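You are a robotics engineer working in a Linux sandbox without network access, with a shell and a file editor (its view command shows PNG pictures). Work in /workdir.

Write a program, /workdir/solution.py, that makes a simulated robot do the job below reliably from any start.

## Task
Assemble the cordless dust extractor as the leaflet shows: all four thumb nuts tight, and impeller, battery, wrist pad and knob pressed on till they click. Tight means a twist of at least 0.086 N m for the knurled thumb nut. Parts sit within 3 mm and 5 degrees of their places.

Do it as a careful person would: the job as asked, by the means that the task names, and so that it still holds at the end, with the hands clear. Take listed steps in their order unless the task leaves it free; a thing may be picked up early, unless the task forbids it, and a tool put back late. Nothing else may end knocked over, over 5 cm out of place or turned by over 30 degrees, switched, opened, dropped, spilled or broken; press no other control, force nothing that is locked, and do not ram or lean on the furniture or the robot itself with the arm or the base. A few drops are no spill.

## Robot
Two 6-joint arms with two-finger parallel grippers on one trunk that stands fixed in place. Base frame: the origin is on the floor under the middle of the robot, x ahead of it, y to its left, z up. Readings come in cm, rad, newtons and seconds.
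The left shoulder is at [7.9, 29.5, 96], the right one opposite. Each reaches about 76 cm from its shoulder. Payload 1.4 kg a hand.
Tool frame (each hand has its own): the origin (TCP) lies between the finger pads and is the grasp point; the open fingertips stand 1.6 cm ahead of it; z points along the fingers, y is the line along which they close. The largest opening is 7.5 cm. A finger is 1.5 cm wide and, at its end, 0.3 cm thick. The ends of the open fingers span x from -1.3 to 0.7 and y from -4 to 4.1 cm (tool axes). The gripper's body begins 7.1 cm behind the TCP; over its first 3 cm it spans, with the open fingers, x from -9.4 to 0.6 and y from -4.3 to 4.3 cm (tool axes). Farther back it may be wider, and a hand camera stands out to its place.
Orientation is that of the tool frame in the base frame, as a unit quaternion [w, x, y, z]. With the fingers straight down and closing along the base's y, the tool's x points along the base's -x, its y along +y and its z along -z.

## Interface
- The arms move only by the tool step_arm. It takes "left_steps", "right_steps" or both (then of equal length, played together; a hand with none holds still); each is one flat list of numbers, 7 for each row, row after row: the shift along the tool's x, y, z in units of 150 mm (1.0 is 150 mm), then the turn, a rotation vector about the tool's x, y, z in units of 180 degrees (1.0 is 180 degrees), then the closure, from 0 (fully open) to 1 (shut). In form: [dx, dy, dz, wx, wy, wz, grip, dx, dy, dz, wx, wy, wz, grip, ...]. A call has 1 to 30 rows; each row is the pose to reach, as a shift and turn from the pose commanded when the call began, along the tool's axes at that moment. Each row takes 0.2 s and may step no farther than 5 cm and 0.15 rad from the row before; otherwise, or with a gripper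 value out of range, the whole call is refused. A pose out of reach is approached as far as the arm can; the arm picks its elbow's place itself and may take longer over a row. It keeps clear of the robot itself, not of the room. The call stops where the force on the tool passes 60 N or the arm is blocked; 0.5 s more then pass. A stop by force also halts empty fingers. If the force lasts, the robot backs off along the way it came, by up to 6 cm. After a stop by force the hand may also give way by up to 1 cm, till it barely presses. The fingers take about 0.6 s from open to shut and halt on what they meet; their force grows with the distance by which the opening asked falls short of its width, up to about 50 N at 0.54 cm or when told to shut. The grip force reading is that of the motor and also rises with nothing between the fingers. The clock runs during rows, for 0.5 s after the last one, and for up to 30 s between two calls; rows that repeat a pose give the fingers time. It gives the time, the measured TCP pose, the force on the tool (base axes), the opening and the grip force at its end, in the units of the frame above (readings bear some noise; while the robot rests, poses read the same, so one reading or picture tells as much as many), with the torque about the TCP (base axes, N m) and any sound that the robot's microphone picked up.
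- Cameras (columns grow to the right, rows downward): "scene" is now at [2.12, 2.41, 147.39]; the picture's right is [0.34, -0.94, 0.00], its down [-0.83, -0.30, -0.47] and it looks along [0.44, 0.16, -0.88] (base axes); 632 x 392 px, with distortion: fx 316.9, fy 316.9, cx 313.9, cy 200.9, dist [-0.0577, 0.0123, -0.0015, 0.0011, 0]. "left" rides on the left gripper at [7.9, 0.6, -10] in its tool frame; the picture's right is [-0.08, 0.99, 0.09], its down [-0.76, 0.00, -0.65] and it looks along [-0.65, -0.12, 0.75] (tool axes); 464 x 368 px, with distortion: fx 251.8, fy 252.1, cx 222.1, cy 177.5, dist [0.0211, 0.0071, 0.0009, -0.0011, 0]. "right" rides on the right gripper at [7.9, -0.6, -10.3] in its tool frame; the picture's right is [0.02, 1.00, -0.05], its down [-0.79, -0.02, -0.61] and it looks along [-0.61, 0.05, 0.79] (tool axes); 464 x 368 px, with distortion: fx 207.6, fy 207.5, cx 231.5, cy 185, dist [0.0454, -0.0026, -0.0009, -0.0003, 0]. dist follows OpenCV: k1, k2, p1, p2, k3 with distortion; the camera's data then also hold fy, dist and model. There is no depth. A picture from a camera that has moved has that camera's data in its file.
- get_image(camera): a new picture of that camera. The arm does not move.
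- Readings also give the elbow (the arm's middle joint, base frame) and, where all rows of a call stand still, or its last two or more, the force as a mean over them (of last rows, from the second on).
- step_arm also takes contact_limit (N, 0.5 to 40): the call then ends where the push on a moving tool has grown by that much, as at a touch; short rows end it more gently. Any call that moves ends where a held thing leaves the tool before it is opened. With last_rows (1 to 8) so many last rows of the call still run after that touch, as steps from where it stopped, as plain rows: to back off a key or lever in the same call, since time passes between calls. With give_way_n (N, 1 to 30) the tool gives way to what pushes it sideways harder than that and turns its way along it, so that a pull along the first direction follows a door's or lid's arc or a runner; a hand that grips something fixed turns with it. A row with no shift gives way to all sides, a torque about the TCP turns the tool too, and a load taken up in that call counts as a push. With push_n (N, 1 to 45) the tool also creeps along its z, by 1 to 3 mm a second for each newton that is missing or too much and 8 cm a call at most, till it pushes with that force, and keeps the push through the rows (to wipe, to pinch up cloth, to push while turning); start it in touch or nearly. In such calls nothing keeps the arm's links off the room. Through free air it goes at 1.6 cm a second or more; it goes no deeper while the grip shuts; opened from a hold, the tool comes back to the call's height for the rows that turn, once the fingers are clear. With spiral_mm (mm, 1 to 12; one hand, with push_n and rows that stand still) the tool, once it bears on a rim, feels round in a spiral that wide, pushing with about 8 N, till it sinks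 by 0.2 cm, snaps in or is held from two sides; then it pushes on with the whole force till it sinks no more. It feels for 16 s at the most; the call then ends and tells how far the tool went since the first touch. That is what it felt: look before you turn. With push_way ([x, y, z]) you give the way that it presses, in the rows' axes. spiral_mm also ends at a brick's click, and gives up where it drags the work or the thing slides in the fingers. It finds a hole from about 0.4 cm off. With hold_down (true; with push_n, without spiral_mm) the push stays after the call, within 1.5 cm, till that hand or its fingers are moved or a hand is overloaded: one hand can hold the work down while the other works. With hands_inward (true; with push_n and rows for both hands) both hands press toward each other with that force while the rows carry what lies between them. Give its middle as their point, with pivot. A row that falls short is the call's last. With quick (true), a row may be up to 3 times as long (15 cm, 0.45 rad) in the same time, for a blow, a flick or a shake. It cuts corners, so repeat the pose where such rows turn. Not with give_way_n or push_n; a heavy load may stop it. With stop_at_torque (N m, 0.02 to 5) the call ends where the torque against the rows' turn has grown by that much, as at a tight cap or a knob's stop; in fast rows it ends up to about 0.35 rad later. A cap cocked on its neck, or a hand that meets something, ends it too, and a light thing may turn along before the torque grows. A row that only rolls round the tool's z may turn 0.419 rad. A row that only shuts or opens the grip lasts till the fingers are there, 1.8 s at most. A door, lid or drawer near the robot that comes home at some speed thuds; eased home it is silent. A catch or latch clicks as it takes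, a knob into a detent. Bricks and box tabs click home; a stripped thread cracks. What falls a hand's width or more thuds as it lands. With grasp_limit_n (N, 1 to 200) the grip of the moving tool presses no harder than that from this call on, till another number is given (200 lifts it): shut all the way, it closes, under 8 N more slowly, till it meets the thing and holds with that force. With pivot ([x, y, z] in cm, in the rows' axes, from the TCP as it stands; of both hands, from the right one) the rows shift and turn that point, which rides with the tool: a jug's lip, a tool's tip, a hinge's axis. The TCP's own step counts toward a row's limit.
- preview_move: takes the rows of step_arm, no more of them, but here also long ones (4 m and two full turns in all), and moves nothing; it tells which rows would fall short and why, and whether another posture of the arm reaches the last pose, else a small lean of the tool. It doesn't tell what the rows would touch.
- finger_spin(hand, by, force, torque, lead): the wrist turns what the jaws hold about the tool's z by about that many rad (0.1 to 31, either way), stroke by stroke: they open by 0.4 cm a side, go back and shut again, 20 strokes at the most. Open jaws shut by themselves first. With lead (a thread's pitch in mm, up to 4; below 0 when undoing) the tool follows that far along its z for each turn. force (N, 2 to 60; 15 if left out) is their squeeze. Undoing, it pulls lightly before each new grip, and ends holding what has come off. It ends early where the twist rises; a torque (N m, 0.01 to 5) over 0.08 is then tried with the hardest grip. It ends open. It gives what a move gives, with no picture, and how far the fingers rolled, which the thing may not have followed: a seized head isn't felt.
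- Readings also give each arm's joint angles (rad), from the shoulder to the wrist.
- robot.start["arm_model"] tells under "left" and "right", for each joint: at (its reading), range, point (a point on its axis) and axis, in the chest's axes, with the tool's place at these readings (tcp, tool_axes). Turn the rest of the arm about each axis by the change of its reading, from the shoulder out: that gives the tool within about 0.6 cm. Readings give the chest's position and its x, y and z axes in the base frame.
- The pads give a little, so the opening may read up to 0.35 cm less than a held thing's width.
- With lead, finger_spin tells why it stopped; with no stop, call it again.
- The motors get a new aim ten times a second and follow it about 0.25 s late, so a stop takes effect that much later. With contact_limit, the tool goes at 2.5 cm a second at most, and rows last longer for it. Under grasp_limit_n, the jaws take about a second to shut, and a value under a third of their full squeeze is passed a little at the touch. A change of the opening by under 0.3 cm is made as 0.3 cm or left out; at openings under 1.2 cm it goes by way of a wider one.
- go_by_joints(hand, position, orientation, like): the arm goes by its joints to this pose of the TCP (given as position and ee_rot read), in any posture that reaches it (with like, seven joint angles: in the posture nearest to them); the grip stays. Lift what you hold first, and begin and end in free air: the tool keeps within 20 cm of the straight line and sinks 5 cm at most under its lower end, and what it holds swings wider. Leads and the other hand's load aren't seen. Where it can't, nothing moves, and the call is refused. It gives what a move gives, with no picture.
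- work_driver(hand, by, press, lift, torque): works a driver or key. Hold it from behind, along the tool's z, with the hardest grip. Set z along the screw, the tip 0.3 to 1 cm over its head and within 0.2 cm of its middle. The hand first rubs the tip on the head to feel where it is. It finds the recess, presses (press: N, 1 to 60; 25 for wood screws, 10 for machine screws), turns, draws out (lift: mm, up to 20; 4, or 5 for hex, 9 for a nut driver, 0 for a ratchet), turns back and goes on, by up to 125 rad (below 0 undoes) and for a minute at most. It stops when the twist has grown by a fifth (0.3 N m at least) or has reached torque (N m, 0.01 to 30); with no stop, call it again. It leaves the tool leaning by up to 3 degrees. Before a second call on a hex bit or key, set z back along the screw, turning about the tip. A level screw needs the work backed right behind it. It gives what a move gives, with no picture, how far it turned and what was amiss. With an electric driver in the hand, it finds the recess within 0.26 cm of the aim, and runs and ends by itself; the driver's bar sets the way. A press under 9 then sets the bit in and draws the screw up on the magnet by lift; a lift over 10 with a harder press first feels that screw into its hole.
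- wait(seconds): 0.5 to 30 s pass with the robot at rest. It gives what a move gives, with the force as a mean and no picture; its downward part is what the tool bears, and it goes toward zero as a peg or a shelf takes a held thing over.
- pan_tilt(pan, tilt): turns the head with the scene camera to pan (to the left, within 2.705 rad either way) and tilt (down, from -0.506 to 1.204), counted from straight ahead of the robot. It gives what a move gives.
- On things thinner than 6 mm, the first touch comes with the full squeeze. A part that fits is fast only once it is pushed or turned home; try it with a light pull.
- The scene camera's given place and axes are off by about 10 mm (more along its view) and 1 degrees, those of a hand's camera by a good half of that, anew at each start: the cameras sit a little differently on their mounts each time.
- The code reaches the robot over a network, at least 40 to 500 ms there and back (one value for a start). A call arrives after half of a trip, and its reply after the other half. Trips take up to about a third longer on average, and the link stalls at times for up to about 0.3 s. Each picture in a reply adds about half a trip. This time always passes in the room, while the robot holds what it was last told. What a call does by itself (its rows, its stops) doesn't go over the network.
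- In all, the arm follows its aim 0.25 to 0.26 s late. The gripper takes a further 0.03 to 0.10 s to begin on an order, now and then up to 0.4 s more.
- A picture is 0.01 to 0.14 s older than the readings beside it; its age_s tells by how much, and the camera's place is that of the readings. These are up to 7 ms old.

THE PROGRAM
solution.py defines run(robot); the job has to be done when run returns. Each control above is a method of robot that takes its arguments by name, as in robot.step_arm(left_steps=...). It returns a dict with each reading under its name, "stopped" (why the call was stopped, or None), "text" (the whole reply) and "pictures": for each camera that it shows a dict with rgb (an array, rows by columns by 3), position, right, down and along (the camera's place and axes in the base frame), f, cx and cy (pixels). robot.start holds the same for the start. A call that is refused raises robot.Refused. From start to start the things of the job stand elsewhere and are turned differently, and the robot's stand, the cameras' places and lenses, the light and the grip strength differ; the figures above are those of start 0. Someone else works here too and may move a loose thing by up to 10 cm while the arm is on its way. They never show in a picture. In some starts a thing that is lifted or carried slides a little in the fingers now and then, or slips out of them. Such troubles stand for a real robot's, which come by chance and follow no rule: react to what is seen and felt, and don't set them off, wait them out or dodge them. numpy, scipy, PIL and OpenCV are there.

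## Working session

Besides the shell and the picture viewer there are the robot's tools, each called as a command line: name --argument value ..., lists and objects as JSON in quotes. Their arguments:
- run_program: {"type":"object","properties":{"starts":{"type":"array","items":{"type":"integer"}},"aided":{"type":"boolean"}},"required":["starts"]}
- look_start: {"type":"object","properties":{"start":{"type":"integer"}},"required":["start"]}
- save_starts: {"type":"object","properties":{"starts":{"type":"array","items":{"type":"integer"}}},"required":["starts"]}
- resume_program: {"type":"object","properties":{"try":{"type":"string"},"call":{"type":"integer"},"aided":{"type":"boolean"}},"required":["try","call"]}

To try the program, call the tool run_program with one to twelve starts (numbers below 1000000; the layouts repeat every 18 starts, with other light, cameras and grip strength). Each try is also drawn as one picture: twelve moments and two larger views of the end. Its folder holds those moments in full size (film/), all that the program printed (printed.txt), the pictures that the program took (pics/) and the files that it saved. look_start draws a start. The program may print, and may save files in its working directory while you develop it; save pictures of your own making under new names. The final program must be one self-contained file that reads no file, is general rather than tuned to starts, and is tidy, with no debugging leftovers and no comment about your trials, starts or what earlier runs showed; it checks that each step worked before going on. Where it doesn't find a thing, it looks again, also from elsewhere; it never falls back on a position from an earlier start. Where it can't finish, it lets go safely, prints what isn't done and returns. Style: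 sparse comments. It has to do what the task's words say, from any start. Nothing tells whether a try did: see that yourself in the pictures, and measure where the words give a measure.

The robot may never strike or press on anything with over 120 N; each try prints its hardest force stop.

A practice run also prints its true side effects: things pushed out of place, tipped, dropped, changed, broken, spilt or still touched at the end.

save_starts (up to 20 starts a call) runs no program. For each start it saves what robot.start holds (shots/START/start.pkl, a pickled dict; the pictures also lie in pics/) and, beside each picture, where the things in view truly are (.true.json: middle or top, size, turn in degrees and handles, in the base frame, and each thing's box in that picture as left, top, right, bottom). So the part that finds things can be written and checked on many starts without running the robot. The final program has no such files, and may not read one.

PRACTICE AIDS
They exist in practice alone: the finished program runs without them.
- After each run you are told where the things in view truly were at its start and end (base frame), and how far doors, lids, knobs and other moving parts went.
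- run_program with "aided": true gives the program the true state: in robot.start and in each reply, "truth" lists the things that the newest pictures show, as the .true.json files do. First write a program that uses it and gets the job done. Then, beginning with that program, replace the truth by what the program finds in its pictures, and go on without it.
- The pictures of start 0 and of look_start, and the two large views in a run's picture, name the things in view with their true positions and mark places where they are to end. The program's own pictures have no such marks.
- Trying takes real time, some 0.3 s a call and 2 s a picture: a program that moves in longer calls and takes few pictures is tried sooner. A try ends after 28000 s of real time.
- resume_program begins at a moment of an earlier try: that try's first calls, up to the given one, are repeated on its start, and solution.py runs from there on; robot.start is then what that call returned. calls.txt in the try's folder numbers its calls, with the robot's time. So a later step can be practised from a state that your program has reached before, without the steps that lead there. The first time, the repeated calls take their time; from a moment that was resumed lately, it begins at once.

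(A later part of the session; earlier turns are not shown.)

run_program --starts '[1,3,4,9,11,13,15,16]' --aided true

```text
start 1: the program ran to its end; ended at 2883 s after 1369 calls; force stops 0; side effects: none; picture: runs/019_start1/film.png
truly, at the start (base frame, cm): extractor chassis middle [51.1, -6.5, 78.6], turned 79.0 degrees; rubber damper middle [30.8, 18.6, 75.3], turned -30.0 degrees; rubber damper middle [42.1, 24.6, 76.2], turned 52.0 degrees; rubber damper middle [35.7, -5.4, 76.2], turned -3.0 degrees; rubber damper middle [37.1, 3.6, 76.2], turned -19.0 degrees; fan frame middle [56.5, 13.5, 76.9], turned -24.0 degrees; extractor hood middle [56.4, 35.1, 79.6], turned -100.0 degrees; pleated filter middle [52.1, -24.4, 76.8], turned 106.0 degrees; top grille middle [52.4, -40.7, 76.7], turned -21.0 degrees; fan impeller middle [45.3, 10.1, 77.2], turned 136.0 degrees; knurled thumb nut middle [33.6, -14.9, 76.3], turned -66.0 degrees; knurled thumb nut middle [40.3, -41.1, 76.3], turned 131.0 degrees; knurled thumb nut middle [42.4, -29.4, 76.3], turned -127.0 degrees; knurled thumb nut middle [35.6, -40.8, 76.3], turned 45.0 degrees; battery pack middle [45.2, 28.5, 76.6], turned -52.0 degrees; wrist pad middle [29.6, -31.6, 77.1], turned -61.0 degrees
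truly, at the end (base frame, cm): extractor chassis middle [43.3, -5.1, 78.6], turned 86.0 degrees; extractor hood middle [40.7, -5.0, 81.3], turned 176.0 degrees; pleated filter middle [40.4, -4.9, 85.3], turned 86.0 degrees; top grille middle [52.4, -40.7, 76.7], turned -21.0 degrees; wrist pad middle [49.3, -7.6, 78.8], turned -94.0 degrees; pink t-shirt middle [73.1, -47.9, 79.1], its own corners (two of the hem, then the upper outer ends) [[63.7, -48.6, 75.1], [74.1, -46.1, 74.9], [64.9, -60.7, 76.0], [66.3, -41.9, 74.9]], the middle of its top edge [84.1, -51.2, 75.2], 12% lying open; extractor lesson board middle [46.9, -6.4, 75.5], turned -91.0 degrees
failed 14 no filter is to be seen

start 3: the program ran to its end; ended at 2625 s after 1199 calls; force stops 0; side effects: none; picture: runs/019_start3/film.png
truly, at the start (base frame, cm): extractor chassis middle [56.6, -4.5, 78.1], turned 79.0 degrees; rubber damper middle [47.2, 35.5, 74.7], turned -132.0 degrees; rubber damper middle [34.8, 28.0, 75.6], turned -147.0 degrees; rubber damper middle [33.3, 2.1, 74.7], turned -39.0 degrees; rubber damper middle [48.1, -21.6, 75.6], turned -133.0 degrees; fan frame middle [53.8, 17.8, 76.4], turned 38.0 degrees; extractor hood middle [60.7, 34.6, 79.1], turned 129.0 degrees; pleated filter middle [57.0, -19.7, 76.2], turned -103.0 degrees; top grille middle [57.6, -36.5, 76.2], turned 160.0 degrees; fan impeller middle [38.4, 12.8, 76.7], turned -17.0 degrees; knurled thumb nut middle [50.5, -45.2, 74.9], turned -168.0 degrees; knurled thumb nut middle [44.8, -15.2, 75.8], turned -165.0 degrees; knurled thumb nut middle [38.3, -25.4, 75.8], turned 73.0 degrees; knurled thumb nut middle [32.4, -28.2, 74.9], turned -140.0 degrees; battery pack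 middle [42.9, 28.0, 76.1], turned -144.0 degrees; wrist pad middle [46.0, -36.0, 76.9], turned 92.0 degrees
truly, at the end (base frame, cm): extractor chassis middle [44.3, -4.9, 78.1], turned 70.0 degrees; rubber damper middle [46.5, -1.9, 77.5], turned 165.0 degrees; rubber damper middle [37.3, -6.2, 77.5], turned 174.0 degrees; rubber damper middle [44.0, -8.6, 77.5], turned -121.0 degrees; fan frame middle [42.0, -4.1, 79.3], turned -20.0 degrees; extractor hood middle [60.8, 34.8, 79.0], turned 130.0 degrees; pleated filter middle [56.0, -21.3, 76.2], turned -90.0 degrees; top grille middle [57.5, -36.6, 76.2], turned 160.0 degrees; fan impeller middle [42.0, -4.1, 80.1], turned -26.0 degrees; knurled thumb nut middle [37.3, -6.2, 81.2], turned -107.0 degrees; knurled thumb nut middle [44.0, -8.6, 81.2], turned 157.0 degrees; knurled thumb nut middle [39.8, 0.6, 81.2], turned 83.0 degrees; knurled thumb nut middle [46.5, -1.9, 81.2], turned 132.0 degrees; battery pack middle [49.4, -8.9, 77.5], turned -110.0 degrees; wrist pad middle [49.5, -8.9, 78.3], turned -110.0 degrees; speed knob middle [51.7, -2.7, 77.6], turned -140.0 degrees
failed 12 the knob did not click

start 4: the program ran to its end; ended at 337 s after 151 calls; force stops 0; side effects: none; picture: runs/019_start4/film.png
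truly, at the start (base frame, cm): extractor chassis middle [34.2, 5.1, 77.3], turned 89.0 degrees; rubber damper middle [40.6, 39.7, 74.8], turned -140.0 degrees; rubber damper middle [37.0, 41.1, 73.9], turned 75.0 degrees; rubber damper middle [19.3, 18.6, 73.9], turned 134.0 degrees; rubber damper middle [19.5, 14.1, 73.9], turned 136.0 degrees; fan frame middle [41.9, 19.5, 75.5], turned 168.0 degrees; extractor hood middle [43.9, 31.3, 78.5], turned 87.0 degrees; pleated filter middle [44.9, -12.7, 75.4], turned -74.0 degrees; top grille middle [41.7, -30.0, 75.3], turned 89.0 degrees; fan impeller middle [29.2, 23.4, 75.9], turned 67.0 degrees; knurled thumb nut middle [22.7, -9.4, 74.9], turned -133.0 degrees; knurled thumb nut middle [20.5, -36.7, 74.9], turned 82.0 degrees; knurled thumb nut middle [28.0, -27.4, 74.9], turned -20.0 degrees; knurled thumb nut middle [20.9, -33.4, 74.9], turned 106.0 degrees; battery pack middle [22.9, 35.9, 75.2], turned -65.0 degrees; wrist pad middle [29.9, -33.9, 76.0], turned 51.0 degrees
truly, at the end (base frame, cm): extractor chassis middle [34.2, 5.1, 77.3], turned 89.0 degrees; rubber damper middle [40.6, 39.7, 74.8], turned -140.0 degrees; rubber damper middle [35.1, 1.5, 76.7], turned 19.0 degrees; rubber damper middle [19.3, 18.6, 73.9], turned 134.0 degrees; rubber damper middle [19.5, 14.1, 73.9], turned 136.0 degrees; fan frame middle [41.9, 19.5, 75.5], turned 168.0 degrees; extractor hood middle [43.9, 31.3, 78.5], turned 87.0 degrees; pleated filter middle [44.9, -12.7, 75.4], turned -74.0 degrees; top grille middle [41.7, -30.0, 75.3], turned 89.0 degrees; fan impeller middle [29.2, 23.4, 75.9], turned 67.0 degrees; knurled thumb nut middle [22.7, -9.4, 74.9], turned -133.0 degrees; knurled thumb nut middle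 [20.5, -36.7, 74.9], turned 82.0 degrees; knurled thumb nut middle [28.0, -27.4, 74.9], turned -20.0 degrees; knurled thumb nut middle [20.9, -33.4, 74.9], turned 106.0 degrees; battery pack middle [22.9, 35.9, 75.2], turned -65.0 degrees; wrist pad middle [29.9, -33.9, 76.0], turned 51.0 degrees
failed 1 the damper is not where it was

start 9: the program ran to its end; ended at 924 s after 460 calls; force stops 0; side effects: none; picture: runs/019_start9/film.png
truly, at the start (base frame, cm): extractor chassis middle [39.8, 0.8, 78.0], turned -94.0 degrees; rubber damper middle [29.7, 40.1, 75.6], turned 137.0 degrees; rubber damper middle [32.4, 29.0, 75.6], turned -86.0 degrees; rubber damper middle [26.5, -5.2, 75.6], turned -4.0 degrees; rubber damper middle [28.1, 18.0, 75.6], turned -101.0 degrees; fan frame middle [47.3, 18.0, 76.3], turned 81.0 degrees; extractor hood middle [48.2, 33.3, 79.3], turned -165.0 degrees; pleated filter middle [43.3, -15.2, 76.2], turned -143.0 degrees; top grille middle [43.7, -31.7, 76.1], turned 92.0 degrees; fan impeller middle [36.3, 13.5, 76.6], turned 148.0 degrees; knurled thumb nut middle [22.4, 5.3, 75.0], turned 90.0 degrees; knurled thumb nut middle [23.7, -34.8, 75.7], turned -64.0 degrees; knurled thumb nut middle [30.6, -19.1, 75.7], turned 55.0 degrees; battery pack middle [22.5, 37.4, 75.1], turned 59.0 degrees; wrist pad middle [30.4, -26.3, 76.8], turned -7.0 degrees; speed knob middle [33.3, -11.4, 75.8], turned -69.0 degrees
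truly, at the end (base frame, cm): extractor chassis middle [39.8, 0.8, 78.0], turned -94.0 degrees; rubber damper middle [46.2, 3.9, 77.5], turned -119.0 degrees; rubber damper middle [39.0, 4.5, 77.5], turned 24.0 degrees; rubber damper middle [38.5, -2.7, 77.5], turned -118.0 degrees; fan frame middle [42.3, 0.6, 79.2], turned 85.0 degrees; extractor hood middle [48.2, 33.3, 79.3], turned -165.0 degrees; pleated filter middle [43.3, -15.2, 76.2], turned -143.0 degrees; top grille middle [43.7, -31.7, 76.1], turned 92.0 degrees; fan impeller middle [42.3, 0.6, 80.0], turned 136.0 degrees; knurled thumb nut middle [22.4, 5.3, 75.0], turned 90.0 degrees; knurled thumb nut middle [39.1, 4.4, 81.1], turned 58.0 degrees; knurled thumb nut middle [17.4, -28.9, 74.8], turned -39.0 degrees; battery pack middle [22.5, 37.4, 75.1], turned 59.0 degrees; wrist pad middle [30.4, -26.3, 76.8], turned -7.0 degrees; speed knob middle [33.3, -11.4, 75.8], turned -69.0 degrees; extractor lesson board middle [38.1, 1.5, 74.9], turned -94.0 degrees
failed 7 right hand out of reach, approached as far as the arm can

start 11: the program ran to its end; ended at 745 s after 415 calls; force stops 0; side effects: extractor nut1 on the floor; picture: runs/019_start11/film.png
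truly, at the start (base frame, cm): extractor chassis middle [40.1, -0.9, 78.8], turned -83.0 degrees; rubber damper middle [32.2, 27.8, 76.3], turned 2.0 degrees; rubber damper middle [27.5, 21.8, 76.3], turned 65.0 degrees; rubber damper middle [35.2, 12.4, 76.3], turned -125.0 degrees; rubber damper middle [34.7, 18.5, 76.3], turned 135.0 degrees; fan frame middle [49.9, 16.3, 77.0], turned -72.0 degrees; extractor hood middle [47.9, 35.6, 80.0], turned -5.0 degrees; pleated filter middle [50.4, -15.6, 76.9], turned 52.0 degrees; top grille middle [47.3, -30.9, 76.8], turned -85.0 degrees; fan impeller middle [26.7, 0.7, 77.4], turned -160.0 degrees; knurled thumb nut middle [36.1, -16.3, 76.4], turned -64.0 degrees; knurled thumb nut middle [26.7, -8.6, 76.4], turned -27.0 degrees; knurled thumb nut middle [37.2, -19.7, 76.4], turned -66.0 degrees; knurled thumb nut middle [24.8, -36.1, 75.5], turned -35.0 degrees; battery pack middle [33.0, 35.4, 76.7], turned -24.0 degrees; wrist pad middle [35.3, -31.7, 77.5], turned 102.0 degrees
truly, at the end (base frame, cm): extractor chassis middle [40.0, -0.8, 78.8], turned -82.0 degrees; rubber damper middle [39.4, -4.4, 78.2], turned -73.0 degrees; rubber damper middle [46.5, -3.6, 78.2], turned 29.0 degrees; rubber damper middle [38.5, 2.6, 78.2], turned -131.0 degrees; rubber damper middle [45.6, 3.6, 78.2], turned 118.0 degrees; fan frame middle [42.5, -0.4, 79.9], turned -82.0 degrees; extractor hood middle [47.9, 35.6, 80.0], turned -5.0 degrees; pleated filter middle [50.4, -15.6, 76.9], turned 52.0 degrees; top grille middle [47.3, -30.9, 76.8], turned -85.0 degrees; fan impeller middle [42.5, -0.4, 80.7], turned -142.0 degrees; knurled thumb nut middle [37.8, -14.8, 76.4], turned -95.0 degrees; knurled thumb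 nut middle [36.4, -21.3, 76.6], turned -65.0 degrees; knurled thumb nut middle [24.8, -36.1, 75.5], turned -35.0 degrees; battery pack middle [33.0, 35.4, 76.7], turned -24.0 degrees; wrist pad middle [35.3, -31.7, 77.5], turned 102.0 degrees; speed knob middle [27.5, -15.6, 76.5], turned 27.0 degrees
failed 6 the thumb nut is not where it was

start 13: the program ran to its end; ended at 2251 s after 1051 calls; force stops 0; side effects: none; picture: runs/019_start13/film.png
truly, at the start (base frame, cm): extractor chassis middle [33.5, 13.0, 77.4], turned -83.0 degrees; rubber damper middle [27.0, 46.7, 75.0], turned -141.0 degrees; rubber damper middle [20.1, 40.7, 75.0], turned -12.0 degrees; rubber damper middle [20.6, 11.8, 75.0], turned -155.0 degrees; rubber damper middle [18.7, 30.6, 75.0], turned -161.0 degrees; fan frame middle [39.8, 31.0, 75.7], turned -144.0 degrees; extractor hood middle [36.9, 43.2, 78.7], turned 105.0 degrees; pleated filter middle [40.9, -1.9, 75.6], turned -129.0 degrees; top grille middle [44.9, -17.9, 75.5], turned -89.0 degrees; fan impeller middle [29.3, 29.1, 76.0], turned 102.0 degrees; knurled thumb nut middle [30.0, -1.3, 75.1], turned -12.0 degrees; knurled thumb nut middle [25.5, -15.2, 75.1], turned -30.0 degrees; knurled thumb nut middle [23.3, -10.0, 75.1], turned 159.0 degrees; battery pack middle [35.8, 54.1, 75.1], turned -149.0 degrees; wrist pad middle [32.8, -16.9, 76.2], turned 99.0 degrees; speed knob middle [34.0, -25.7, 75.2], turned 83.0 degrees
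truly, at the end (base frame, cm): extractor chassis middle [33.4, 13.2, 77.4], turned -82.0 degrees; rubber damper middle [31.9, 16.6, 76.9], turned 63.0 degrees; rubber damper middle [39.0, 17.6, 76.9], turned -45.0 degrees; fan frame middle [35.9, 13.6, 78.6], turned -172.0 degrees; extractor hood middle [36.9, 43.2, 78.7], turned 105.0 degrees; pleated filter middle [40.9, -1.9, 75.6], turned -129.0 degrees; top grille middle [44.9, -17.9, 75.5], turned -89.0 degrees; fan impeller middle [35.9, 13.6, 79.4], turned 112.0 degrees; knurled thumb nut middle [39.0, 17.6, 80.5], turned -12.0 degrees; knurled thumb nut middle [17.1, 6.5, 74.4], turned 101.0 degrees; knurled thumb nut middle [40.0, 10.5, 80.5], turned -58.0 degrees; knurled thumb nut middle [31.9, 16.6, 80.5], turned -153.0 degrees; battery pack middle [26.9, 14.3, 76.8], turned 98.0 degrees; wrist pad middle [26.9, 14.3, 77.6], turned 98.0 degrees; speed knob middle [34.0, -25.7, 75.2], turned 83.0 degrees; pink t-shirt middle [64.9, -25.3, 77.9], its own corners (two of the hem, then the upper outer ends) [[55.7, -27.2, 73.9], [65.7, -23.4, 73.7], [58.4, -39.1, 74.8], [57.4, -20.2, 73.7]], the middle of its top edge [76.2, -27.2, 74.0], 12% lying open
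failed 9 the tipped thumb nut cannot be got at
failed 12 the hand does not come to rest over its aim

start 15: the program ran to its end; ended at 1536 s after 788 calls; force stops 0; side effects: extractor board is still touched; picture: runs/019_start15/film.png
truly, at the start (base frame, cm): extractor chassis middle [47.2, 4.5, 78.2], turned -94.0 degrees; rubber damper middle [37.1, 24.7, 75.7], turned -162.0 degrees; rubber damper middle [32.5, 25.9, 75.7], turned -71.0 degrees; rubber damper middle [27.3, 17.8, 74.8], turned -11.0 degrees; rubber damper middle [44.7, 20.1, 75.7], turned 17.0 degrees; fan frame middle [49.5, 25.4, 76.5], turned 44.0 degrees; extractor hood middle [52.7, 43.2, 79.2], turned 148.0 degrees; pleated filter middle [51.9, -16.5, 76.3], turned 99.0 degrees; top grille middle [49.5, -31.4, 76.3], turned -67.0 degrees; fan impeller middle [28.9, 6.6, 76.8], turned -78.0 degrees; knurled thumb nut middle [38.0, -34.7, 75.9], turned 154.0 degrees; knurled thumb nut middle [32.0, -14.7, 75.9], turned 97.0 degrees; knurled thumb nut middle [26.6, -22.3, 75.0], turned 32.0 degrees; knurled thumb nut middle [36.2, -31.9, 75.9], turned -91.0 degrees; battery pack middle [34.4, 41.4, 76.2], turned 149.0 degrees; wrist pad middle [29.8, -32.9, 77.0], turned 125.0 degrees
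truly, at the end (base frame, cm): extractor chassis middle [50.6, 7.1, 78.2], turned -122.0 degrees; rubber damper middle [51.7, 10.7, 77.6], turned 146.0 degrees; rubber damper middle [54.0, 0.9, 77.6], turned 41.0 degrees; fan frame middle [52.9, 5.8, 79.4], turned -31.0 degrees; extractor hood middle [52.7, 43.4, 79.2], turned 148.0 degrees; pleated filter middle [51.9, -16.5, 76.3], turned 99.0 degrees; top grille middle [49.5, -31.5, 76.3], turned -67.0 degrees; fan impeller middle [52.9, 5.8, 80.2], turned -87.0 degrees; knurled thumb nut middle [37.4, -35.4, 75.9], turned 154.0 degrees; knurled thumb nut middle [51.7, 10.7, 81.3], turned 66.0 degrees; knurled thumb nut middle [54.0, 0.8, 81.4], turned 19.0 degrees; knurled thumb nut middle [57.8, 6.9, 81.3], turned -100.0 degrees; battery pack middle [34.4, 41.4, 76.2], turned 149.0 degrees; wrist pad middle [29.8, -33.0, 77.0], turned 125.0 degrees; speed knob middle [28.9, -9.3, 76.0], turned 84.0 degrees; pink t-shirt middle [70.7, -38.8, 78.7], its own corners (two of the hem, then the upper outer ends) [[61.3, -39.7, 74.6], [71.7, -36.9, 74.5], [62.8, -51.7, 75.5], [63.7, -32.9, 74.4]], the middle of its top edge [81.7, -41.8, 74.8], 12% lying open
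failed 7 the fingers missed a thumb nut
failed 8 dev deadline
failed 9 the hand does not come to rest over its aim

start 16: the program ran to its end; ended at 2846 s after 1229 calls; force stops 0; side effects: extractor grille is still touched; picture: runs/019_start16/film.png
truly, at the start (base frame, cm): extractor chassis middle [56.3, -3.1, 78.3], turned 88.0 degrees; rubber damper middle [35.9, 27.1, 75.8], turned 100.0 degrees; rubber damper middle [49.1, 24.9, 75.8], turned -48.0 degrees; rubber damper middle [36.3, 7.0, 75.8], turned 55.0 degrees; rubber damper middle [43.0, -16.0, 75.8], turned 44.0 degrees; fan frame middle [57.3, 15.8, 76.6], turned -117.0 degrees; extractor hood middle [55.9, 37.0, 79.3], turned -149.0 degrees; pleated filter middle [59.0, -19.2, 76.4], turned -88.0 degrees; top grille middle [62.8, -34.5, 76.4], turned 96.0 degrees; fan impeller middle [36.8, 17.2, 76.9], turned -95.0 degrees; knurled thumb nut middle [37.4, -18.4, 76.0], turned -137.0 degrees; knurled thumb nut middle [35.3, -23.4, 75.3], turned 97.0 degrees; knurled thumb nut middle [35.9, -38.1, 75.1], turned 156.0 degrees; knurled thumb nut middle [42.0, -34.0, 76.0], turned -21.0 degrees; battery pack middle [37.7, 32.2, 76.3], turned 146.0 degrees; wrist pad middle [47.4, -23.5, 77.1], turned 70.0 degrees
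truly, at the end (base frame, cm): extractor chassis middle [46.0, -0.1, 78.3], turned 86.0 degrees; rubber damper middle [47.2, 3.5, 77.7], turned 17.0 degrees; fan frame middle [43.4, 0.1, 79.5], turned -94.0 degrees; extractor hood middle [43.4, 0.1, 80.9], turned 176.0 degrees; pleated filter middle [43.4, 0.1, 83.8], turned -94.0 degrees; top grille middle [24.9, -47.8, 94.8], turned 68.0 degrees; fan impeller middle [43.4, 0.1, 80.3], turned -106.0 degrees; knurled thumb nut middle [46.7, -3.7, 81.4], turned -132.0 degrees; knurled thumb nut middle [47.2, 3.4, 81.4], turned -177.0 degrees; knurled thumb nut middle [39.6, -3.2, 81.4], turned 62.0 degrees; knurled thumb nut middle [40.1, 3.9, 81.4], turned -41.0 degrees; wrist pad middle [52.1, -2.4, 78.5], turned 86.0 degrees
failed 15 dev deadline
```

```bash
cd /workdir; for r in runs/019*; do echo -n "${r#*start}  "; grep -E "STEP" $r/out.txt | awk '{printf "%s:%d/%d ", $3,$1,$NF}'; echo; done; for r in runs/019*; do echo "== $r"; grep -E "TROUBLE|FAILED" $r/out.txt | sed 's/TROUBLE //; s/the //g; s/thumb //; s/  */ /g' | cut -c1-48 | tr '\n' ';'; echo; done
```

```text
1  0:78/175 1:178/293 2:248/399 3:321/507 4:365/573 5:415/643 6:489/838 7:858/1825 8:1156/2478 9:1460/3161 10:1830/4170 11:1884/4304 12:2062/4467 13:2146/4580 14:2198/4637 
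11  0:80/173 1:149/258 2:182/317 3:231/393 4:272/450 5:328/530 6:379/640 
13  0:87/203 1:245/394 2:291/456 3:444/634 4:487/702 5:529/758 6:573/855 7:937/1773 8:1356/2538 9:1814/3401 10:1822/3419 11:1893/3557 12:2011/3908 
15  0:79/114 1:128/199 2:173/276 3:213/337 4:256/404 5:302/456 6:353/557 7:663/1410 8:940/2183 :0/0 9:1321/3408 
16  0:94/135 1:239/333 2:294/411 3:338/469 4:386/542 5:440/615 6:586/868 7:921/1979 8:1297/2767 9:1801/3597 10:2233/4462 11:2467/4801 12:2514/4863 13:2587/5005 14:2642/5088 15:2703/5169 :0/0 
3  0:85/152 1:249/343 2:422/552 3:525/667 4:572/735 5:668/883 6:729/1010 7:1066/1837 8:1426/2494 9:1842/3240 10:2168/4299 11:2261/4469 12:2404/4741 
4  0:86/149 1:245/325 
9  0:87/174 1:152/252 2:196/317 3:321/488 4:393/585 5:436/650 6:485/773 7:825/1711 
== runs/019_start1
 536.9 hand does not come to rest over its aim;1506.1 hand does not come to rest over its aim;1913.9 wrist pad needs another hold;1986.1 hand does not come to rest over its aim;2101.3 hand does not come to rest over its aim;2256.0 filter does not sit in its place;2465.9 no filter is to be seen;2675.9 no filter is to be seen;2883.2 no filter is to be seen;2883.2 FAILED 14 no filter is to be seen ;
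== runs/019_start11
 282.4 fan frame is not where it was; 438.7 stopped in row 5 (left hand): held thing ; 607.9 hand does not come to rest over its aim; 652.9 nut is not where it was; 744.5 nut is not where it was; 744.5 FAILED 6 nut is not where it was ;
== runs/019_start13
 140.6 place is out of reach; 320.2 damper has shifted in fingers; 354.3 damper is not where it was; 379.9 damper is not where it was; 581.6 nut is not where it was; 954.5 nut is not where it was;1030.2 chassis is not where it was;1356.1 tipped nut cannot be got at;1394.2 nut is not where it was;1479.3 hand does not come to rest over its aim;1814.4 tipped nut cannot be got at;1822.9 tipped nut cannot be got at;1822.9 tipped nut cannot be got at;1822.9 tipped nut cannot be got at;1822.9 FAILED 9 tipped nut cannot be got at ;2058.9 hand does not come to rest over its aim;2122.7 hand does not come to rest over its aim;2193.0 hand does not come to rest over its aim;2251.2 hand does not come to rest over its aim;2251.2 FAILED 12 hand does not come to rest over;
== runs/019_start15
 787.6 fingers missed a nut; 812.6 fingers missed a nut; 904.9 fingers missed a nut; 931.5 fingers missed a nut; 931.5 FAILED 7 fingers missed a nut ;1160.2 fingers missed a nut;1197.0 fingers missed a nut;1233.6 stopped in row 19 (left hand): held thing;1311.8 FAILED 8 dev deadline Traceback (most rec;1374.7 hand does not come to rest over its aim;1425.2 hand does not come to rest over its aim;1479.5 hand does not come to rest over its aim;1536.3 hand does not come to rest over its aim;1536.3 FAILED 9 hand does not come to rest over ;
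== runs/019_start16
 466.6 fan frame is not where it was; 510.6 fan frame is not where it was;1352.4 hand does not come to rest over its aim;1414.0 hand does not come to rest over its aim;2296.4 hand does not come to rest over its aim;2836.7 chassis is not where it was;2846.2 FAILED 15 dev deadline Traceback (most re;
== runs/019_start3
 154.6 chassis is not where it was; 189.6 chassis is not where it was; 434.2 damper needs another hold; 451.4 damper is not where it was;1503.3 hand does not come to rest over its aim;2363.3 wrist pad did not click;2487.6 knob did not click;2538.6 knob did not click;2578.5 knob did not click;2624.3 knob did not click;2624.3 FAILED 12 knob did not click ;
== runs/019_start4
 129.7 damper is not where it was; 156.9 damper is not where it was; 184.9 damper is not where it was; 258.8 damper is not where it was; 282.7 damper is not where it was; 309.9 damper is not where it was; 336.9 damper is not where it was; 336.9 FAILED 1 damper is not where it was ;
== runs/019_start9
 870.1 nut is not where it was; 895.3 right hand out of reach, approached as fa; 909.7 right hand out of reach, approached as fa; 923.7 right hand out of reach, approached as fa; 923.7 FAILED 7 right hand out of reach, approac;
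```

```bash
cd /workdir && ls runs/019_start1; head -c 1500 runs/019_start1/printed.txt; for r in 1 3 16; do echo == $r; dev/lg 019_start$r 0 9999 "TWIST|TIGHTEN|DRAG|started" | cut -c1-120; done
```

```text
calls.txt
cp_s00.pkl
cp_s01.pkl
cp_s02.pkl
cp_s03.pkl
cp_s04.pkl
cp_s05.pkl
cp_s06.pkl
cp_s07.pkl
cp_s08.pkl
cp_s09.pkl
cp_s10.pkl
cp_s11.pkl
cp_s12.pkl
cp_s13.pkl
cp_s14.pkl
film
film.png
log.pk
out.txt
pics
printed.txt
solution.py
failed 14 no filter is to be seen
== 1
 130.4 DRAG [ 3.58 -0.98] [-4. 0. 0.] (49.67 -5.96 77.81 | -0.1 0 y79.6) [13.7 1.4 0.3 | 0 -0.1 -7.8]
 198.7 DRAG [3.58 6.18] [-4.83 -1.29 0. ] (46.84 -6.20 77.70 | 0 -0.1 y84.0) [11.7 -1.8 -1.6 | 0.1 0 -7.5]
 266.4 DRAG [3.58 6.18] [-4.83 1.29 0. ] (43.12 -4.95 77.67 | 0.1 -0.1 y83.4) [8.4 -7.6 -1.3 | 0.1 0.1 -5.7]
 593.5 started 1.92 0.08
 596.2 TIGHTEN right 10.0 2.4
 621.5 TWIST 0.42 [0.06, 0.06, 0.07, 0.05, 0.07] TRUE(-0.4 0.3 -1.0 y-57 t0)
 856.7 TWIST 6.58 [0.25, 0.25] TRUE(0.3 0.3 -5.0 y80 t0)
 889.4 started 1.92 0.07
 892.1 TIGHTEN right 10.0 2.4
 918.2 TWIST 0.42 [0.08, 0.11, 0.09, 0.12, 0.08] TRUE(0.0 -0.1 -1.0 y61 t0)
1155.2 TWIST 6.63 [0.08, 0.23, 0.29, 0.24] TRUE(0.0 -0.1 -4.0 y-172 t0)
1199.5 started 1.92 0.09
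1202.2 TIGHTEN right 10.0 2.4
1228.0 TWIST 0.42 [0.11, 0.08, 0.07, 0.04, 0.06] TRUE(-0.6 -0.1 -1.0 y-126 t0)
1458.8 TWIST 6.58 [0.23, 0.26] TRUE(0.4 0.5 -4.0 y11 t0)
1567.6 started 1.92 0.08
1570.3 TIGHTEN right 10.0 2.4
1595.8 TWIST 0.42 [0.08, 0.08, 0.08, 0.09, 0.08] TRUE(-0.2 -0.4 -1.0 y18 t0)
1828.9 TWIST 6.61 [0.14, 0.26, 0.27] TRUE(0.0 0.2 -4.0 y150 t0)
== 3
 129.3 DRAG [3.58 6.18] [-5.8 1.55 0. ] (55.00 -3.88 75.20 | 0 -0.1 y74.5) [23.3 -22.7 -0.3 | 0.1 0 -11.9]
 267.3 DRAG [ 3.58 -0.98] [-1.41 1.41 0. ] (47.79 -4.05 75.29 | 0 -0.1 y62.8) [12.9 -7.9 0 | 0.1 0 -1.7]
 290.3 DRAG [3.58 6.18] [-1.93 -0.52 0. ] (47.61 -3.72 75.19 | 0 -0.1 y64.2) [11.6 4.2 -1.0 | 0.1 0 -4.5]
 311.2 DRAG [3.58 6.18] [-1.73 -1. 0. ] (47.49 -3.73 75.17 | 0 -0.1 y65.0) [10.0 5.2 -0.1 | 0.1 0 -5.4]
 329.5 DRAG [3.58 6.18] [-1.73 -1. 0. ] (47.34 -3.61 75.20 | 0 -0.1 y66.5) [9.8 6.5 0.3 | 0.1 0 -4.7]
 353.2 DRAG [3.58 6.18] [-1.73 -1. 0. ] (47.23 -3.68 75.13 | 0 -0.1 y67.2) [10.2 4.4 -0.7 | 0.1 0 -5.5]
 589.8 DRAG [3.58 6.18] [-1.41 -1.41 0. ] (47.07 -3.85 75.20 | -0.1 0 y68.5) [6.4 6.6 0.3 | 0 -0.1 -4.9]
 610.4 DRAG [3.58 6.18] [-1.41 -1.41 0. ] (46.89 -3.82 75.15 | 0 -0.2 y69.5) [6.6 9.4 -0.5 | 0.2 0 -5.2]
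 627.3 DRAG [3.58 6.18] [-1.41 -1.41 0. ] (46.69 -4.04 75.15 | 0 -0.1 y70.9) [6.4 6.7 0 | 0.1 0 -4.8]
 787.3 started 1.8 0.08
 790.3 TIGHTEN right 10.0 2.4
 818.4 TWIST 0.41 [0.06, 0.02, 0.1, 0.06, 0.08] TRUE(0 -0.1 0 y-30 t0)
1064.0 TWIST 6.57 [0.27, 0.4, 0.4] TRUE(0.1 -0.7 -4.0 y86 t0)
1148.6 started 1.8 0.12
1151.7 TIGHTEN right 10.0 2.4
1180.2 TWIST 0.41 [0.07, 0.05, 0.07, 0.09, 0.1] TRUE(0.4 0.3 0 y-103 t0)
1424.5 TWIST 6.54 [0.36, 0.36] TRUE(-0.5 0 -4.0 y12 t0)
1562.0 started 1.92 0.07
1565.0 TIGHTEN right 10.0 2.4
1593.3 TWIST 0.42 [0.07, 0.07, 0.06, 0.09, 0.05] TRUE(0.0 0.6 0 y96 t0)
1839.8 TWIST 6.56 [0.34, 0.34] TRUE(0.4 -0.3 -4.0 y-178 t0)
1896.9 started 1.92 0.07
1899.9 TIGHTEN right 15.0 2.4
1927.5 TWIST 0.42 [0.07, 0.05, 0.05, 0.07, 0.08] TRUE(0.1 0 1.0 y50 t0)
2166.7 TWIST 6.56 [0.35, 0.35] TRUE(0 -0.7 -4.0 y61 t0)
== 16
 129.4 DRAG [3.58 6.18] [-5.8 1.55 0. ] (52.91 -1.08 76.71 | -0.1 0.1 y93.1) [21.6 -7.4 0.7 | -0.1 -0.1 -0.0]
 149.9 DRAG [3.58 6.18] [-3.54 3.54 0. ] (50.72 0.53 76.69 | -0.1 0.1 y87.0) [16.0 -14.5 -0.2 | -0.1 -0.1 -1.8]
 177.7 DRAG [-3.58 -0.98] [-2.83 2.83 0. ] (49.80 1.83 76.73 | 0 -0.1 y82.9) [15.8 -15.9 0.4 | 0.1 0 1.0]
 636.0 started 1.56 0.07
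 639.0 TIGHTEN right 20.0 2.4
 662.2 TWIST 0.3 [0.09, 0.48, 0.48] TRUE(-0.2 -0.4 0 y76 t0)
 919.0 TWIST 6.48 [0.23, 0.33, 0.38, 0.38] TRUE(-0.2 0 -4.0 y141 t0)
1008.1 started 1.32 0.09
1011.0 TIGHTEN right 20.0 2.4
1041.1 TWIST 0.33 [0.1, 0.07, 0.08, 0.09, 0.12] TRUE(0.1 -0.4 0 y135 t0)
1295.3 TWIST 6.49 [0.27, 0.36, 0.36] TRUE(1.0 0 -4.0 y-128 t0)
1504.6 started 1.92 0.06
1508.0 TIGHTEN right 10.0 2.4
1538.6 TWIST 0.42 [0.12, 0.06, 0.06, 0.05, 0.09] TRUE(0.8 0 0 y-54 t0)
1798.9 TWIST 6.56 [0.3, 0.3] TRUE(-0.2 -0.1 -4.0 y-25 t0)
1945.8 started 1.68 0.07
1948.8 TIGHTEN left 20.0 2.4
1979.2 TWIST 0.39 [0.08, 0.07, 0.09, 0.06, 0.09] TRUE(-0.3 0 0 y81 t0)
2230.8 TWIST 6.52 [0.31, 0.31] TRUE(-0.3 0 -4.0 y97 t0)
2384.7 DRAG [0. 2.6] [-5.2 -3. 0. ] (46.33 0.45 76.73 | 0 0.2 y86.6) [20.3 10.7 1.0 | -0.2 -0.1 -2.8]
2406.9 DRAG [0. 2.6] [-1.93 -0.52 0. ] (46.16 0.49 76.77 | -0.1 0.2 y87.6) [17.6 5.1 0.3 | -0.2 -0.1 -0.1]
```

```bash
cd /workdir && W=125; export W; dev/lg 019_start1 505 537 "held|base|line_up|trim" | head -40; echo; dev/lg 019_start1 1478 1507 "line_up"; echo; dev/lg 019_start1 1950 1987 "PICK|line_up" ; echo; dev/lg 019_start1 2062 2102 "PICK|line_up"
```

```text
 505.2 trim [-0.6 -0.9 0 | 0 0.3 0.0] [-1.26 17. -0. 2.67 1.88 -2.01]
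 506.9 trim [-0.7 -0.5 0 | 0 0.3 0.1] [-0.6 17.03 -0. 2.95 0.73 -2.32]
 506.9 line_up [-0.7 -0.5 0 | 0 0.3 3.3] height 0.6 elbow 1.91
 510.3 trim [0.8 -1.7 0 | -0.2 0 -0.3] [-1.67 25.72 -0. -2.98 6.69 1.78]
 511.9 trim [0.7 -0.1 0 | 0.1 0 -0.1] [-0.8 25.94 -0. -2.85 -0.45 1.77]
 511.9 line_up [0.5 -0.3 0 | 0.1 0 2.7] height 0.9 elbow 1.91
 515.2 trim [0.6 -0.1 0 | 0 -0.3 -0.2] [-0.39 27.15 0. -2.58 0.67 2.7 ]
 515.2 line_up [0.7 0.2 0 | 0 -0.3 3.2] height 0.95 elbow 1.9
 518.5 trim [1.1 -2.1 0 | 0.2 0.2 -0.3] [-3.86 17.93 -0. -3.98 4.16 0.57]
 520.2 trim [0.8 0.6 0 | 0.5 0.2 0.0] [-0.93 18.29 -0. -3.26 -5.39 -0.54]
 520.2 line_up [1.1 0.5 0 | 0.4 0.2 3.1] height 0.63 elbow 1.91
 523.5 trim [0.2 0.7 0 | 0 0 0.1] [ 1.16 26.47 -0. -0.9 -1.25 0.35]
 523.5 line_up [0.4 1.3 0 | -0.1 0 3.6] height 0.92 elbow 1.9
 526.8 trim [-0.1 -1.5 0 | 0.3 0.1 -0.5] [-3.4 22.9 -0. 0.14 2.43 5.06]
 528.4 trim [-0.1 0.4 0 | 0.3 0.1 -0.2] [-0.5 22.96 -0. 0.01 -2.58 3.87]
 528.4 line_up [-0.8 0.3 0 | 0.2 0.1 4.1] height 0.8 elbow 1.9
 532.0 trim [1.7 -0.8 0 | 0.1 -0.2 -0.3] [-1.8 23.68 -0. -6.99 1.7 3.34]
 533.6 trim [-0.5 -0.2 0 | 0.1 0.3 -0.2] [-0.8 23.55 -0. 1.78 0.11 2.85]
 533.6 line_up [-0.2 -0.2 0 | 0.1 0.3 2.6] height 0.82 elbow 1.91
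 536.9 trim [0.4 0 0.0 | 0.1 0 0.2] [-0.04 23.78 -0. -1.42 -1.15 -4.12]

1479.0 line_up [0.9 -0.4 0 | 0.1 0 -3.3] height 0.98 elbow 2.02
1482.3 line_up [0.9 -0.5 0 | 0 0.1 -3.6] height 0.91 elbow 2.02
1487.3 line_up [0.0 -0.7 0 | 0 0.1 -4.7] height 1.0 elbow 2.02
1492.4 line_up [-0.1 -0.5 0 | -0.1 0.2 -3.4] height 0.9 elbow 2.01
1495.7 line_up [0.1 -0.7 0 | -0.1 0.3 -4.1] height 0.99 elbow 2.01
1500.9 line_up [-0.6 0.6 0 | 0.2 0.3 -4.6] height 1.03 elbow 2.01

1951.6 line_up [2.4 -3.8 0 | 0.3 -1.2 -1.3] height 0.1 elbow 0.68
1958.7 line_up [-0.1 4.6 0 | 0.3 1.0 3.2] height 2.03 elbow 0.63
1968.8 line_up [-2.3 -1.8 0 | -0.9 -0.3 -2.7] height 2.49 elbow 0.55
1973.9 line_up [5.3 -6.3 0 | 0.2 -0.7 1.3] height 0.58 elbow 0.65
1979.0 line_up [-1.4 7.0 0 | -0.5 -0.1 3.6] height 2.46 elbow 0.29
1984.1 line_up [1.5 -4.3 0 | 0 -0.4 -0.0] height 0.82 elbow 0.53

2062.8 PICK knob right (41.39 -20.64 77.79 | 0 0 y-0.0) pitch 15.01 0.0
2073.2 line_up [17.8 1.9 0 | 0.5 -5.2 -0.1] height 2.93 elbow 2.04
2078.2 line_up [2.3 -0.5 0 | 0.2 -0.2 -0.1] height 0.75 elbow 2.06
2085.2 line_up [-0.7 0.2 0 | 0 0.5 -2.1] height 0.79 elbow 2.06
2086.9 line_up [0.3 0.3 0 | 0.1 0.1 -4.1] height 1.1 elbow 2.05
2090.4 line_up [-0.7 -1.9 0 | -0.1 0.3 -5.0] height 1.11 elbow 2.05
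2092.3 line_up [0.5 -0.7 0 | 0 0.1 -4.1] height 1.09 elbow 2.05
2094.2 line_up [-0.2 -0.2 0 | 0.1 0.2 -3.6] height 1.16 elbow 2.05
2097.5 line_up [-0.9 -1.0 0 | -0.1 -0.2 -5.2] height 0.73 elbow 2.04
2099.4 line_up [1.2 -0.5 0 | 0 0.1 -4.7] height 1.06 elbow 2.05
```

```bash
cd /workdir && sed -n 108,274p src/b_vision.py
```

```text
    def project(self, points):
        c = (np.asarray(points, float) - self.T[:3, 3]) @ self.T[:3, :3]
        depth = np.maximum(c[..., 2], 1e-3)
        x, y = np.clip(c[..., 0] / depth, -2, 2), np.clip(c[..., 1] / depth, -2, 2)
        k1, k2, p1, p2, k3 = self.dist
        r2 = np.minimum(x * x + y * y, 2.6)
        k = 1 + r2 * (k1 + r2 * (k2 + r2 * k3))
        bent = np.stack([x * k + 2 * p1 * x * y + p2 * (r2 + 2 * x * x),
                         y * k + p1 * (r2 + 2 * y * y) + 2 * p2 * x * y], -1)
        return bent * self.focal + self.middle

    def rays(self, pixels):
        flat = ((np.asarray(pixels, float) - self.middle) / self.focal).reshape(-1, 1, 2)
        xy = cv2.undistortPoints(flat, np.eye(3), self.dist)[:, 0]
        return unit(np.c_[xy, np.ones(len(xy))]) @ self.T[:3, :3].T

    def on_level(self, pixels, z):
        rays = self.rays(pixels)
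        return self.T[:3, 3] + rays * ((z - self.T[2, 3]) / np.minimum(rays[:, 2:], -1e-3))

    def inside(self, pixels, margin=3):
        return ((pixels > margin) & (pixels < self.size - 1 - margin)).all(-1)

    def sample(self, pixels, image=None):
        grid = np.asarray(pixels, np.float32)
        return cv2.remap(self.rgb if image is None else image, grid, None, cv2.INTER_CUBIC,
                         borderMode=cv2.BORDER_REPLICATE)


def first_hit(eye, rays, bodies):
    """Distance to, and paint of, the nearest solid of bodies (pairs of shape and pose) on each ray."""
    reach, paint = np.full(len(rays), np.inf), np.full(len(rays), -1)
    for shape, T in bodies:
        local_eye, local_rays = (eye - T[:3, 3]) @ T[:3, :3], rays @ T[:3, :3]
        for solid in shape:
            if not solid.marking:
                t = solid.hit(local_eye, local_rays)
                paint[t < reach] = solid.paint
                reach = np.minimum(reach, t)
    return reach, paint


def outline(view, shape, T, others=()):
    """The visible outline of a shape: its own points, their outward pixel normals and their paints."""
    eye = apply(inv(T), view.T[:3, 3])
    rows = []
    for solid in shape:
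        p, along, one, other = solid.edges.transpose(1, 0, 2)
        sight = p - eye
        rim = (one * sight).sum(1) * (other * sight).sum(1) < 0
        out = unit(np.cross(along[rim], sight[rim]))
        out *= np.sign((out * (p[rim] - solid.centre)).sum(1))[:, None]
        rows.append(np.c_[p[rim], along[rim], out, np.tile([solid.paint, solid.marking], (rim.sum(), 1))])
    rows = np.vstack(rows)
    rows = rows[view.inside(view.project(apply(T, rows[:, :3])), 5)]
    p, along, out, paint, marking = rows[:, :3], rows[:, 3:6], rows[:, 6:9], rows[:, 9].astype(int), rows[:, 10] > 0
    depth = norm(p - eye, axis=1)
    pixel = (depth / view.focal[0])[:, None]
    seen = np.ones(len(p), bool)
    glaring = [solid for solid in shape if solid.paint == MIRROR]
    for offset, bodies in ((2.0, [(shape, T), *others]), (0.1, [(shape, T)]), (-2.0, [(glaring, T), *others])):
        reach, behind = first_hit(view.T[:3, 3], unit(p + offset * pixel * out - eye) @ T[:3, :3].T, bodies)
        seen &= reach > depth - 0.1 - 3 * abs(offset) * pixel[:, 0]
        if offset > 0:
            seen &= (behind != paint) | marking
    p, along, out = p[seen], along[seen], out[seen]
    at = view.project(apply(T, p))
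    tangent = unit(view.project(apply(T, p + 0.01 * along)) - at)
    normal = tangent[:, ::-1] * [1, -1]
    normal *= np.sign((normal * (view.project(apply(T, p + 0.01 * out)) - at)).sum(1))[:, None]
    return p, normal, paint[seen]


def edge_strength(view, at, normal, paint, steps):
    """How much each step along each normal looks like the edge of that paint (grey levels a pixel)."""
    line = at[:, None] + normal[:, None] * np.r_[steps[0] - 0.5, steps, steps[-1] + 0.5][:, None]
    side = (normal[:, ::-1] * [0.8, -0.8])[:, None]
    colour = (view.sample(line - side) + view.sample(line) + view.sample(line + side)) / 3
    fall = colour[:, :-2] - colour[:, 2:]
    strength = np.einsum("nsc,nc->ns", fall, PAINT_MIX[paint])
    strength[paint == MIRROR] = norm(fall[paint == MIRROR], axis=2) / 2
    return strength


def find_edges(view, at, normal, paint, reach):
    steps = np.arange(-reach - 1, reach + 1.01, 0.5)
    strength = edge_strength(view, at, normal, paint, steps)
    a, b, c = strength[:, :-2], strength[:, 1:-1], strength[:, 2:]
    merit = np.sqrt(np.maximum(b, 0)) * (b >= a) * (b > c) * np.exp(-0.5 * (steps[1:-1] / reach) ** 2)
    n, k = np.arange(len(at)), merit.argmax(1)
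    a, b, c = a[n, k], b[n, k], c[n, k]
    offset = steps[k + 1] + 0.25 * np.clip((a - c) / np.minimum(a - 2 * b + c, -1e-6), -1, 1)
    return offset, np.clip((b - 2) / 8, 0, 1) * (merit[n, k] > 0)


class Fit:
    """A shape's pose T from its outline in a view. info weighs it; share is the part of the outline found."""

    def __init__(self, view, shape, T, prior, others=(), reaches=(8, 5, 3, 2), mean=None):
        mean = T if mean is None else mean
        self.T, self.info, self.share, self.count, self.eye = T, np.zeros((6, 6)), 0.0, 0, view.T[:3, 3]
        for reach in reaches:
            p, normal, paint = outline(view, shape, T, others)
            if len(p) < 8:
                return
            at = view.project(apply(T, p))
            offset, trust = find_edges(view, at, normal, paint, reach)
            goal = (at * normal).sum(1) + offset
            for width in (1.0, 0.5, 0.3, 0.25):
                world = apply(T, p)
                now = (view.project(world) * normal).sum(1)
                slope = (((view.project(world + 1e-3 * np.eye(3)[:, None]) * normal).sum(2) - now) / 1e-3).T
                J = np.c_[slope, np.cross(world - T[:3, 3], slope)]
                miss = goal - now
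                weight = trust / (1 + (miss / (width * reach)) ** 2) ** 2 / (0.3 * reach) ** 2
                info = J.T @ (J * weight[:, None])
                T = nudge(T, np.linalg.solve(info + prior, J.T @ (weight * miss) + prior @ gap(mean, T)))
        found = (abs(miss) < 0.9) & (trust > 0.2)
        self.T, self.info, self.share, self.count = T, info, found.mean(), found.sum()
        self.points, self.normal, self.miss, self.trust = p, normal, miss, trust  #dev


def slopes(view, paint, blur):
    """Picture of the direction in which a paint fades, as complex numbers of length up to 1."""
    if (paint, blur) not in view.slopes:
        level = cv2.GaussianBlur(view.rgb @ PAINT_MIX[paint].astype(np.float32), (0, 0), blur)
        g = -(cv2.Sobel(level, -1, 1, 0) + 1j * cv2.Sobel(level, -1, 0, 1)) / 8
        view.slopes[paint, blur] = np.pad(g / (abs(g) + 4 / blur), 100)
    return view.slopes[paint, blur]


def match(view, shape, T, others, radius, blur=1.5, peaks=3):
    """Slides the outline over the picture by up to radius pixels; gives the best (score, pose) pairs."""
    p, normal, paint = outline(view, shape, T, others)
    if len(p) < 8:
        return []
    pick = np.linspace(0, len(p) - 1, min(len(p), 140)).astype(int)
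    at = view.project(apply(T, p[pick])).round().astype(int) + 100
    r = int(min(radius, 99))
    score = np.zeros((2 * r + 1, 2 * r + 1), np.float32)
    for (u, v), n, k in zip(at, normal[pick], paint[pick]):
        g = slopes(view, 0 if k == MIRROR else k, blur)[v - r:v + r + 1, u - r:u + r + 1]
        agree = g.real * np.float32(n[0]) + g.imag * np.float32(n[1])
        score += agree * (agree if k == MIRROR else np.maximum(agree, 0))
    score /= len(pick)
    middle = apply(T, p.mean(0))
    pixel, distance = view.project(middle), norm(middle - view.T[:3, 3])
    found = []
    for _ in range(peaks):
        v, u = np.unravel_index(score.argmax(), score.shape)
        moved = view.T[:3, 3] + view.rays(pixel + [u - r, v - r])[0] * distance
        found.append((float(score[v, u]), shift(*(moved - middle)) @ T))
        score[max(v - 4, 0):v + 5, max(u - 4, 0):u + 5] = 0
    return found


def merit(fit):
    return fit.share * fit.count ** 0.3


def search(view, shape, guesses, prior, others=(), radius=30, tries=3, reaches=(7, 4, 3, 2), blur=1.5):
    """The best fit of a shape near any of the guessed poses, or None."""
    found = sorted((m for T in guesses for m in match(view, shape, T, others, radius, blur)), key=lambda m: -m[0])
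    fits = [Fit(view, shape, T, prior, others, reaches) for _, T in found[:tries]]
    return max(fits, key=merit, default=None)
```

```bash
cd /workdir && W=135; export W; dev/lg 019_start4 80 337 "PICK|loose|small|TROUBLE|SEEK" | head -40
```

```text
 86.7 small nut 0.7 0.98 (21.26 -32.91 74.82 | 0 0 y0.0) True
 86.7 small knob 0.63 0.96 (19.12 -16.76 73.92 | 0.1 0 y0.3) True
 86.7 small damper 0.6 1.0 (38.03 41.37 73.92 | 0 0 y-0.0) True
 86.7 small damper 0.6 1.0 (20.38 14.46 73.92 | 0 -0.1 y-0.3) True
 86.7 small damper 0.55 0.95 (20.12 19.07 73.92 | 0 0 y-0.0) True
 86.7 small nut 0.52 0.86 (28.37 -26.99 74.82 | 0 0 y0.1) True
 86.7 small nut 0.51 0.93 (23.27 -8.85 74.82 | 0 0 y0.1) True
 86.7 small nut 0.47 0.82 (20.51 -36.23 74.82 | 0 0.0 y0.0) True
 86.7 SEEK damper None
 117.8 small damper 0.57 1.0 (41.71 40.10 74.82 | 0 0 y-0.2) True
 117.8 PICK damper left (41.71 40.10 74.82 | 0 0 y-0.2) pitch 0.01 0.0
 129.7 loose 24 damper None
 129.7 TROUBLE the damper is not where it was
 137.2 SEEK damper [41.71 40.1 75.42]
 146.6 small damper 0.27 0.76 (41.71 40.06 74.82 | 0 0.0 y0.1) True
 146.6 PICK damper left (41.71 40.06 74.82 | 0 0.0 y0.1) pitch 0.02 0.0
 156.9 loose 28 damper None
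 156.9 TROUBLE the damper is not where it was
 164.4 SEEK damper [41.71 40.06 75.42]
 173.7 small damper 0.3 0.78 (41.72 40.12 74.82 | 0 0 y-0.1) True
 173.7 PICK damper left (41.72 40.12 74.82 | 0 0 y-0.1) pitch 0.01 0.0
 184.9 loose 32 damper None
 184.9 TROUBLE the damper is not where it was
 192.4 SEEK damper [41.72 40.12 75.42]
 201.8 small damper 0.63 1.0 (28.98 44.43 73.92 | 0 0 y-0.0) True
 201.8 small damper 0.28 0.77 (41.72 40.05 74.82 | 0 0 y0.1) True
 201.8 PICK damper left (28.98 44.43 73.92 | 0 0 y-0.0) pitch 10.01 0.0
 210.6 loose 36 damper (0.94, 68, '[0 -1.2 -0.9 | 0 0.0 -0.1]')
 216.1 loose 37 damper (0.91, 67, '[0.7 0 0.4 | 0 0 -0.2]')
 245.9 PICK damper left (38.03 41.37 73.92 | 0 0 y-0.0) pitch 0.02 0.0
 258.8 loose 43 damper (0.28, 20, '[7.3 -10.9 -5.7 | 0 0 0.0]')
 258.8 TROUBLE the damper is not where it was
 266.3 SEEK damper [38.03 41.37 75.42]
 275.6 small damper 0.59 0.99 (41.61 40.05 74.82 | 0 0 y-0.1) True
 275.6 PICK damper left (41.61 40.05 74.82 | 0 0 y-0.1) pitch 0.01 0.0
 282.7 loose 47 damper None
 282.7 TROUBLE the damper is not where it was
 290.4 SEEK damper [41.61 40.05 75.42]
 299.7 small damper 0.32 0.8 (41.62 40.06 74.82 | 0 0.0 y0.1) True
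 299.7 PICK damper left (41.62 40.06 74.82 | 0 0.0 y0.1) pitch 0.02 0.0
```

```bash
cd /workdir && dev/film 019_start4 '[24,26,43]' size=440 && cp v/a.png v/b.png; W=135; export W; for r in 019_start{3,9,11,13,16}; do echo $r; grep -B1 -E "TROUBLE.*(not where|shifted|another)" runs/$r/out.txt | grep -vE "TROUBLE|^--" | sed 's/  */ /g; s/ mm//' | cut -c1-110; done
```

```text
019_start3
 154.6 base 25 0.3 132 [-3.7 -9.6 -5.1 | -0.0 -0.1 -10.8]
 189.6 base 29 0.22 100 [-4.4 -6.9 -4.8 | -0.0 -0.0 -6.1]
 434.2 loose 65 damper (0.7, 53, '[0.2 -1.8 3.2 | 0.0 -0.0 0.3]')
 451.4 loose 67 damper (0.42, 32, '[-7.7 -6.2 -7.4 | -0.0 -0.0 -0.0]')
019_start9
 870.1 loose 105 thumb nut (0.37, 41, '[2.9 0.0 0.0 | -0.0 0.0 -0.0]')
019_start11
 282.4 loose 49 fan frame (0.21, 71, '[-4.2 -3.0 0.5 | 0.4 1.4 -2.4]')
 652.9 loose 96 thumb nut (0.36, 35, '[-2.7 1.7 -2.6 | 0.0 -0.0 1.7]')
 744.5 loose 106 thumb nut (0.55, 61, '[-7.1 -0.6 -2.9 | 0.0 -0.0 0.2]')
019_start13
 320.2 held 46 damper 0.36 21 [1.0 -0.0 -0.4 | -0.0 -0.0 0.0]
 354.3 loose 48 damper (0.4, 29, '[-0.9 0.7 0.2 | -0.0 -0.0 -0.2]')
 379.9 loose 52 damper (0.46, 33, '[-1.5 0.4 0.0 | -0.0 -0.0 0.5]')
 581.6 loose 81 thumb nut (0.17, 18, '[-7.3 -12.3 6.3 | -0.0 0.0 -0.0]')
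 954.5 loose 104 thumb nut (0.47, 53, '[-1.6 0.0 0.2 | 0.0 0.0 0.1]')
1030.2 base 113 0.4 39 [1.4 0.2 0.0 | 0.0 -0.0 -1.5]
1394.2 loose 135 thumb nut (0.48, 54, '[6.4 3.4 -0.4 | -0.0 0.0 0.4]')
019_start16
 466.6 base 70 0.4 76 [-1.7 -0.5 -0.2 | 0.0 -0.0 -0.3]
 510.6 base 75 0.37 75 [-1.7 -0.9 -0.7 | -0.0 -0.0 -0.5]
2836.7 base 272 0.49 69 [-1.1 1.3 2.0 | -0.0 -0.0 -0.5]
```

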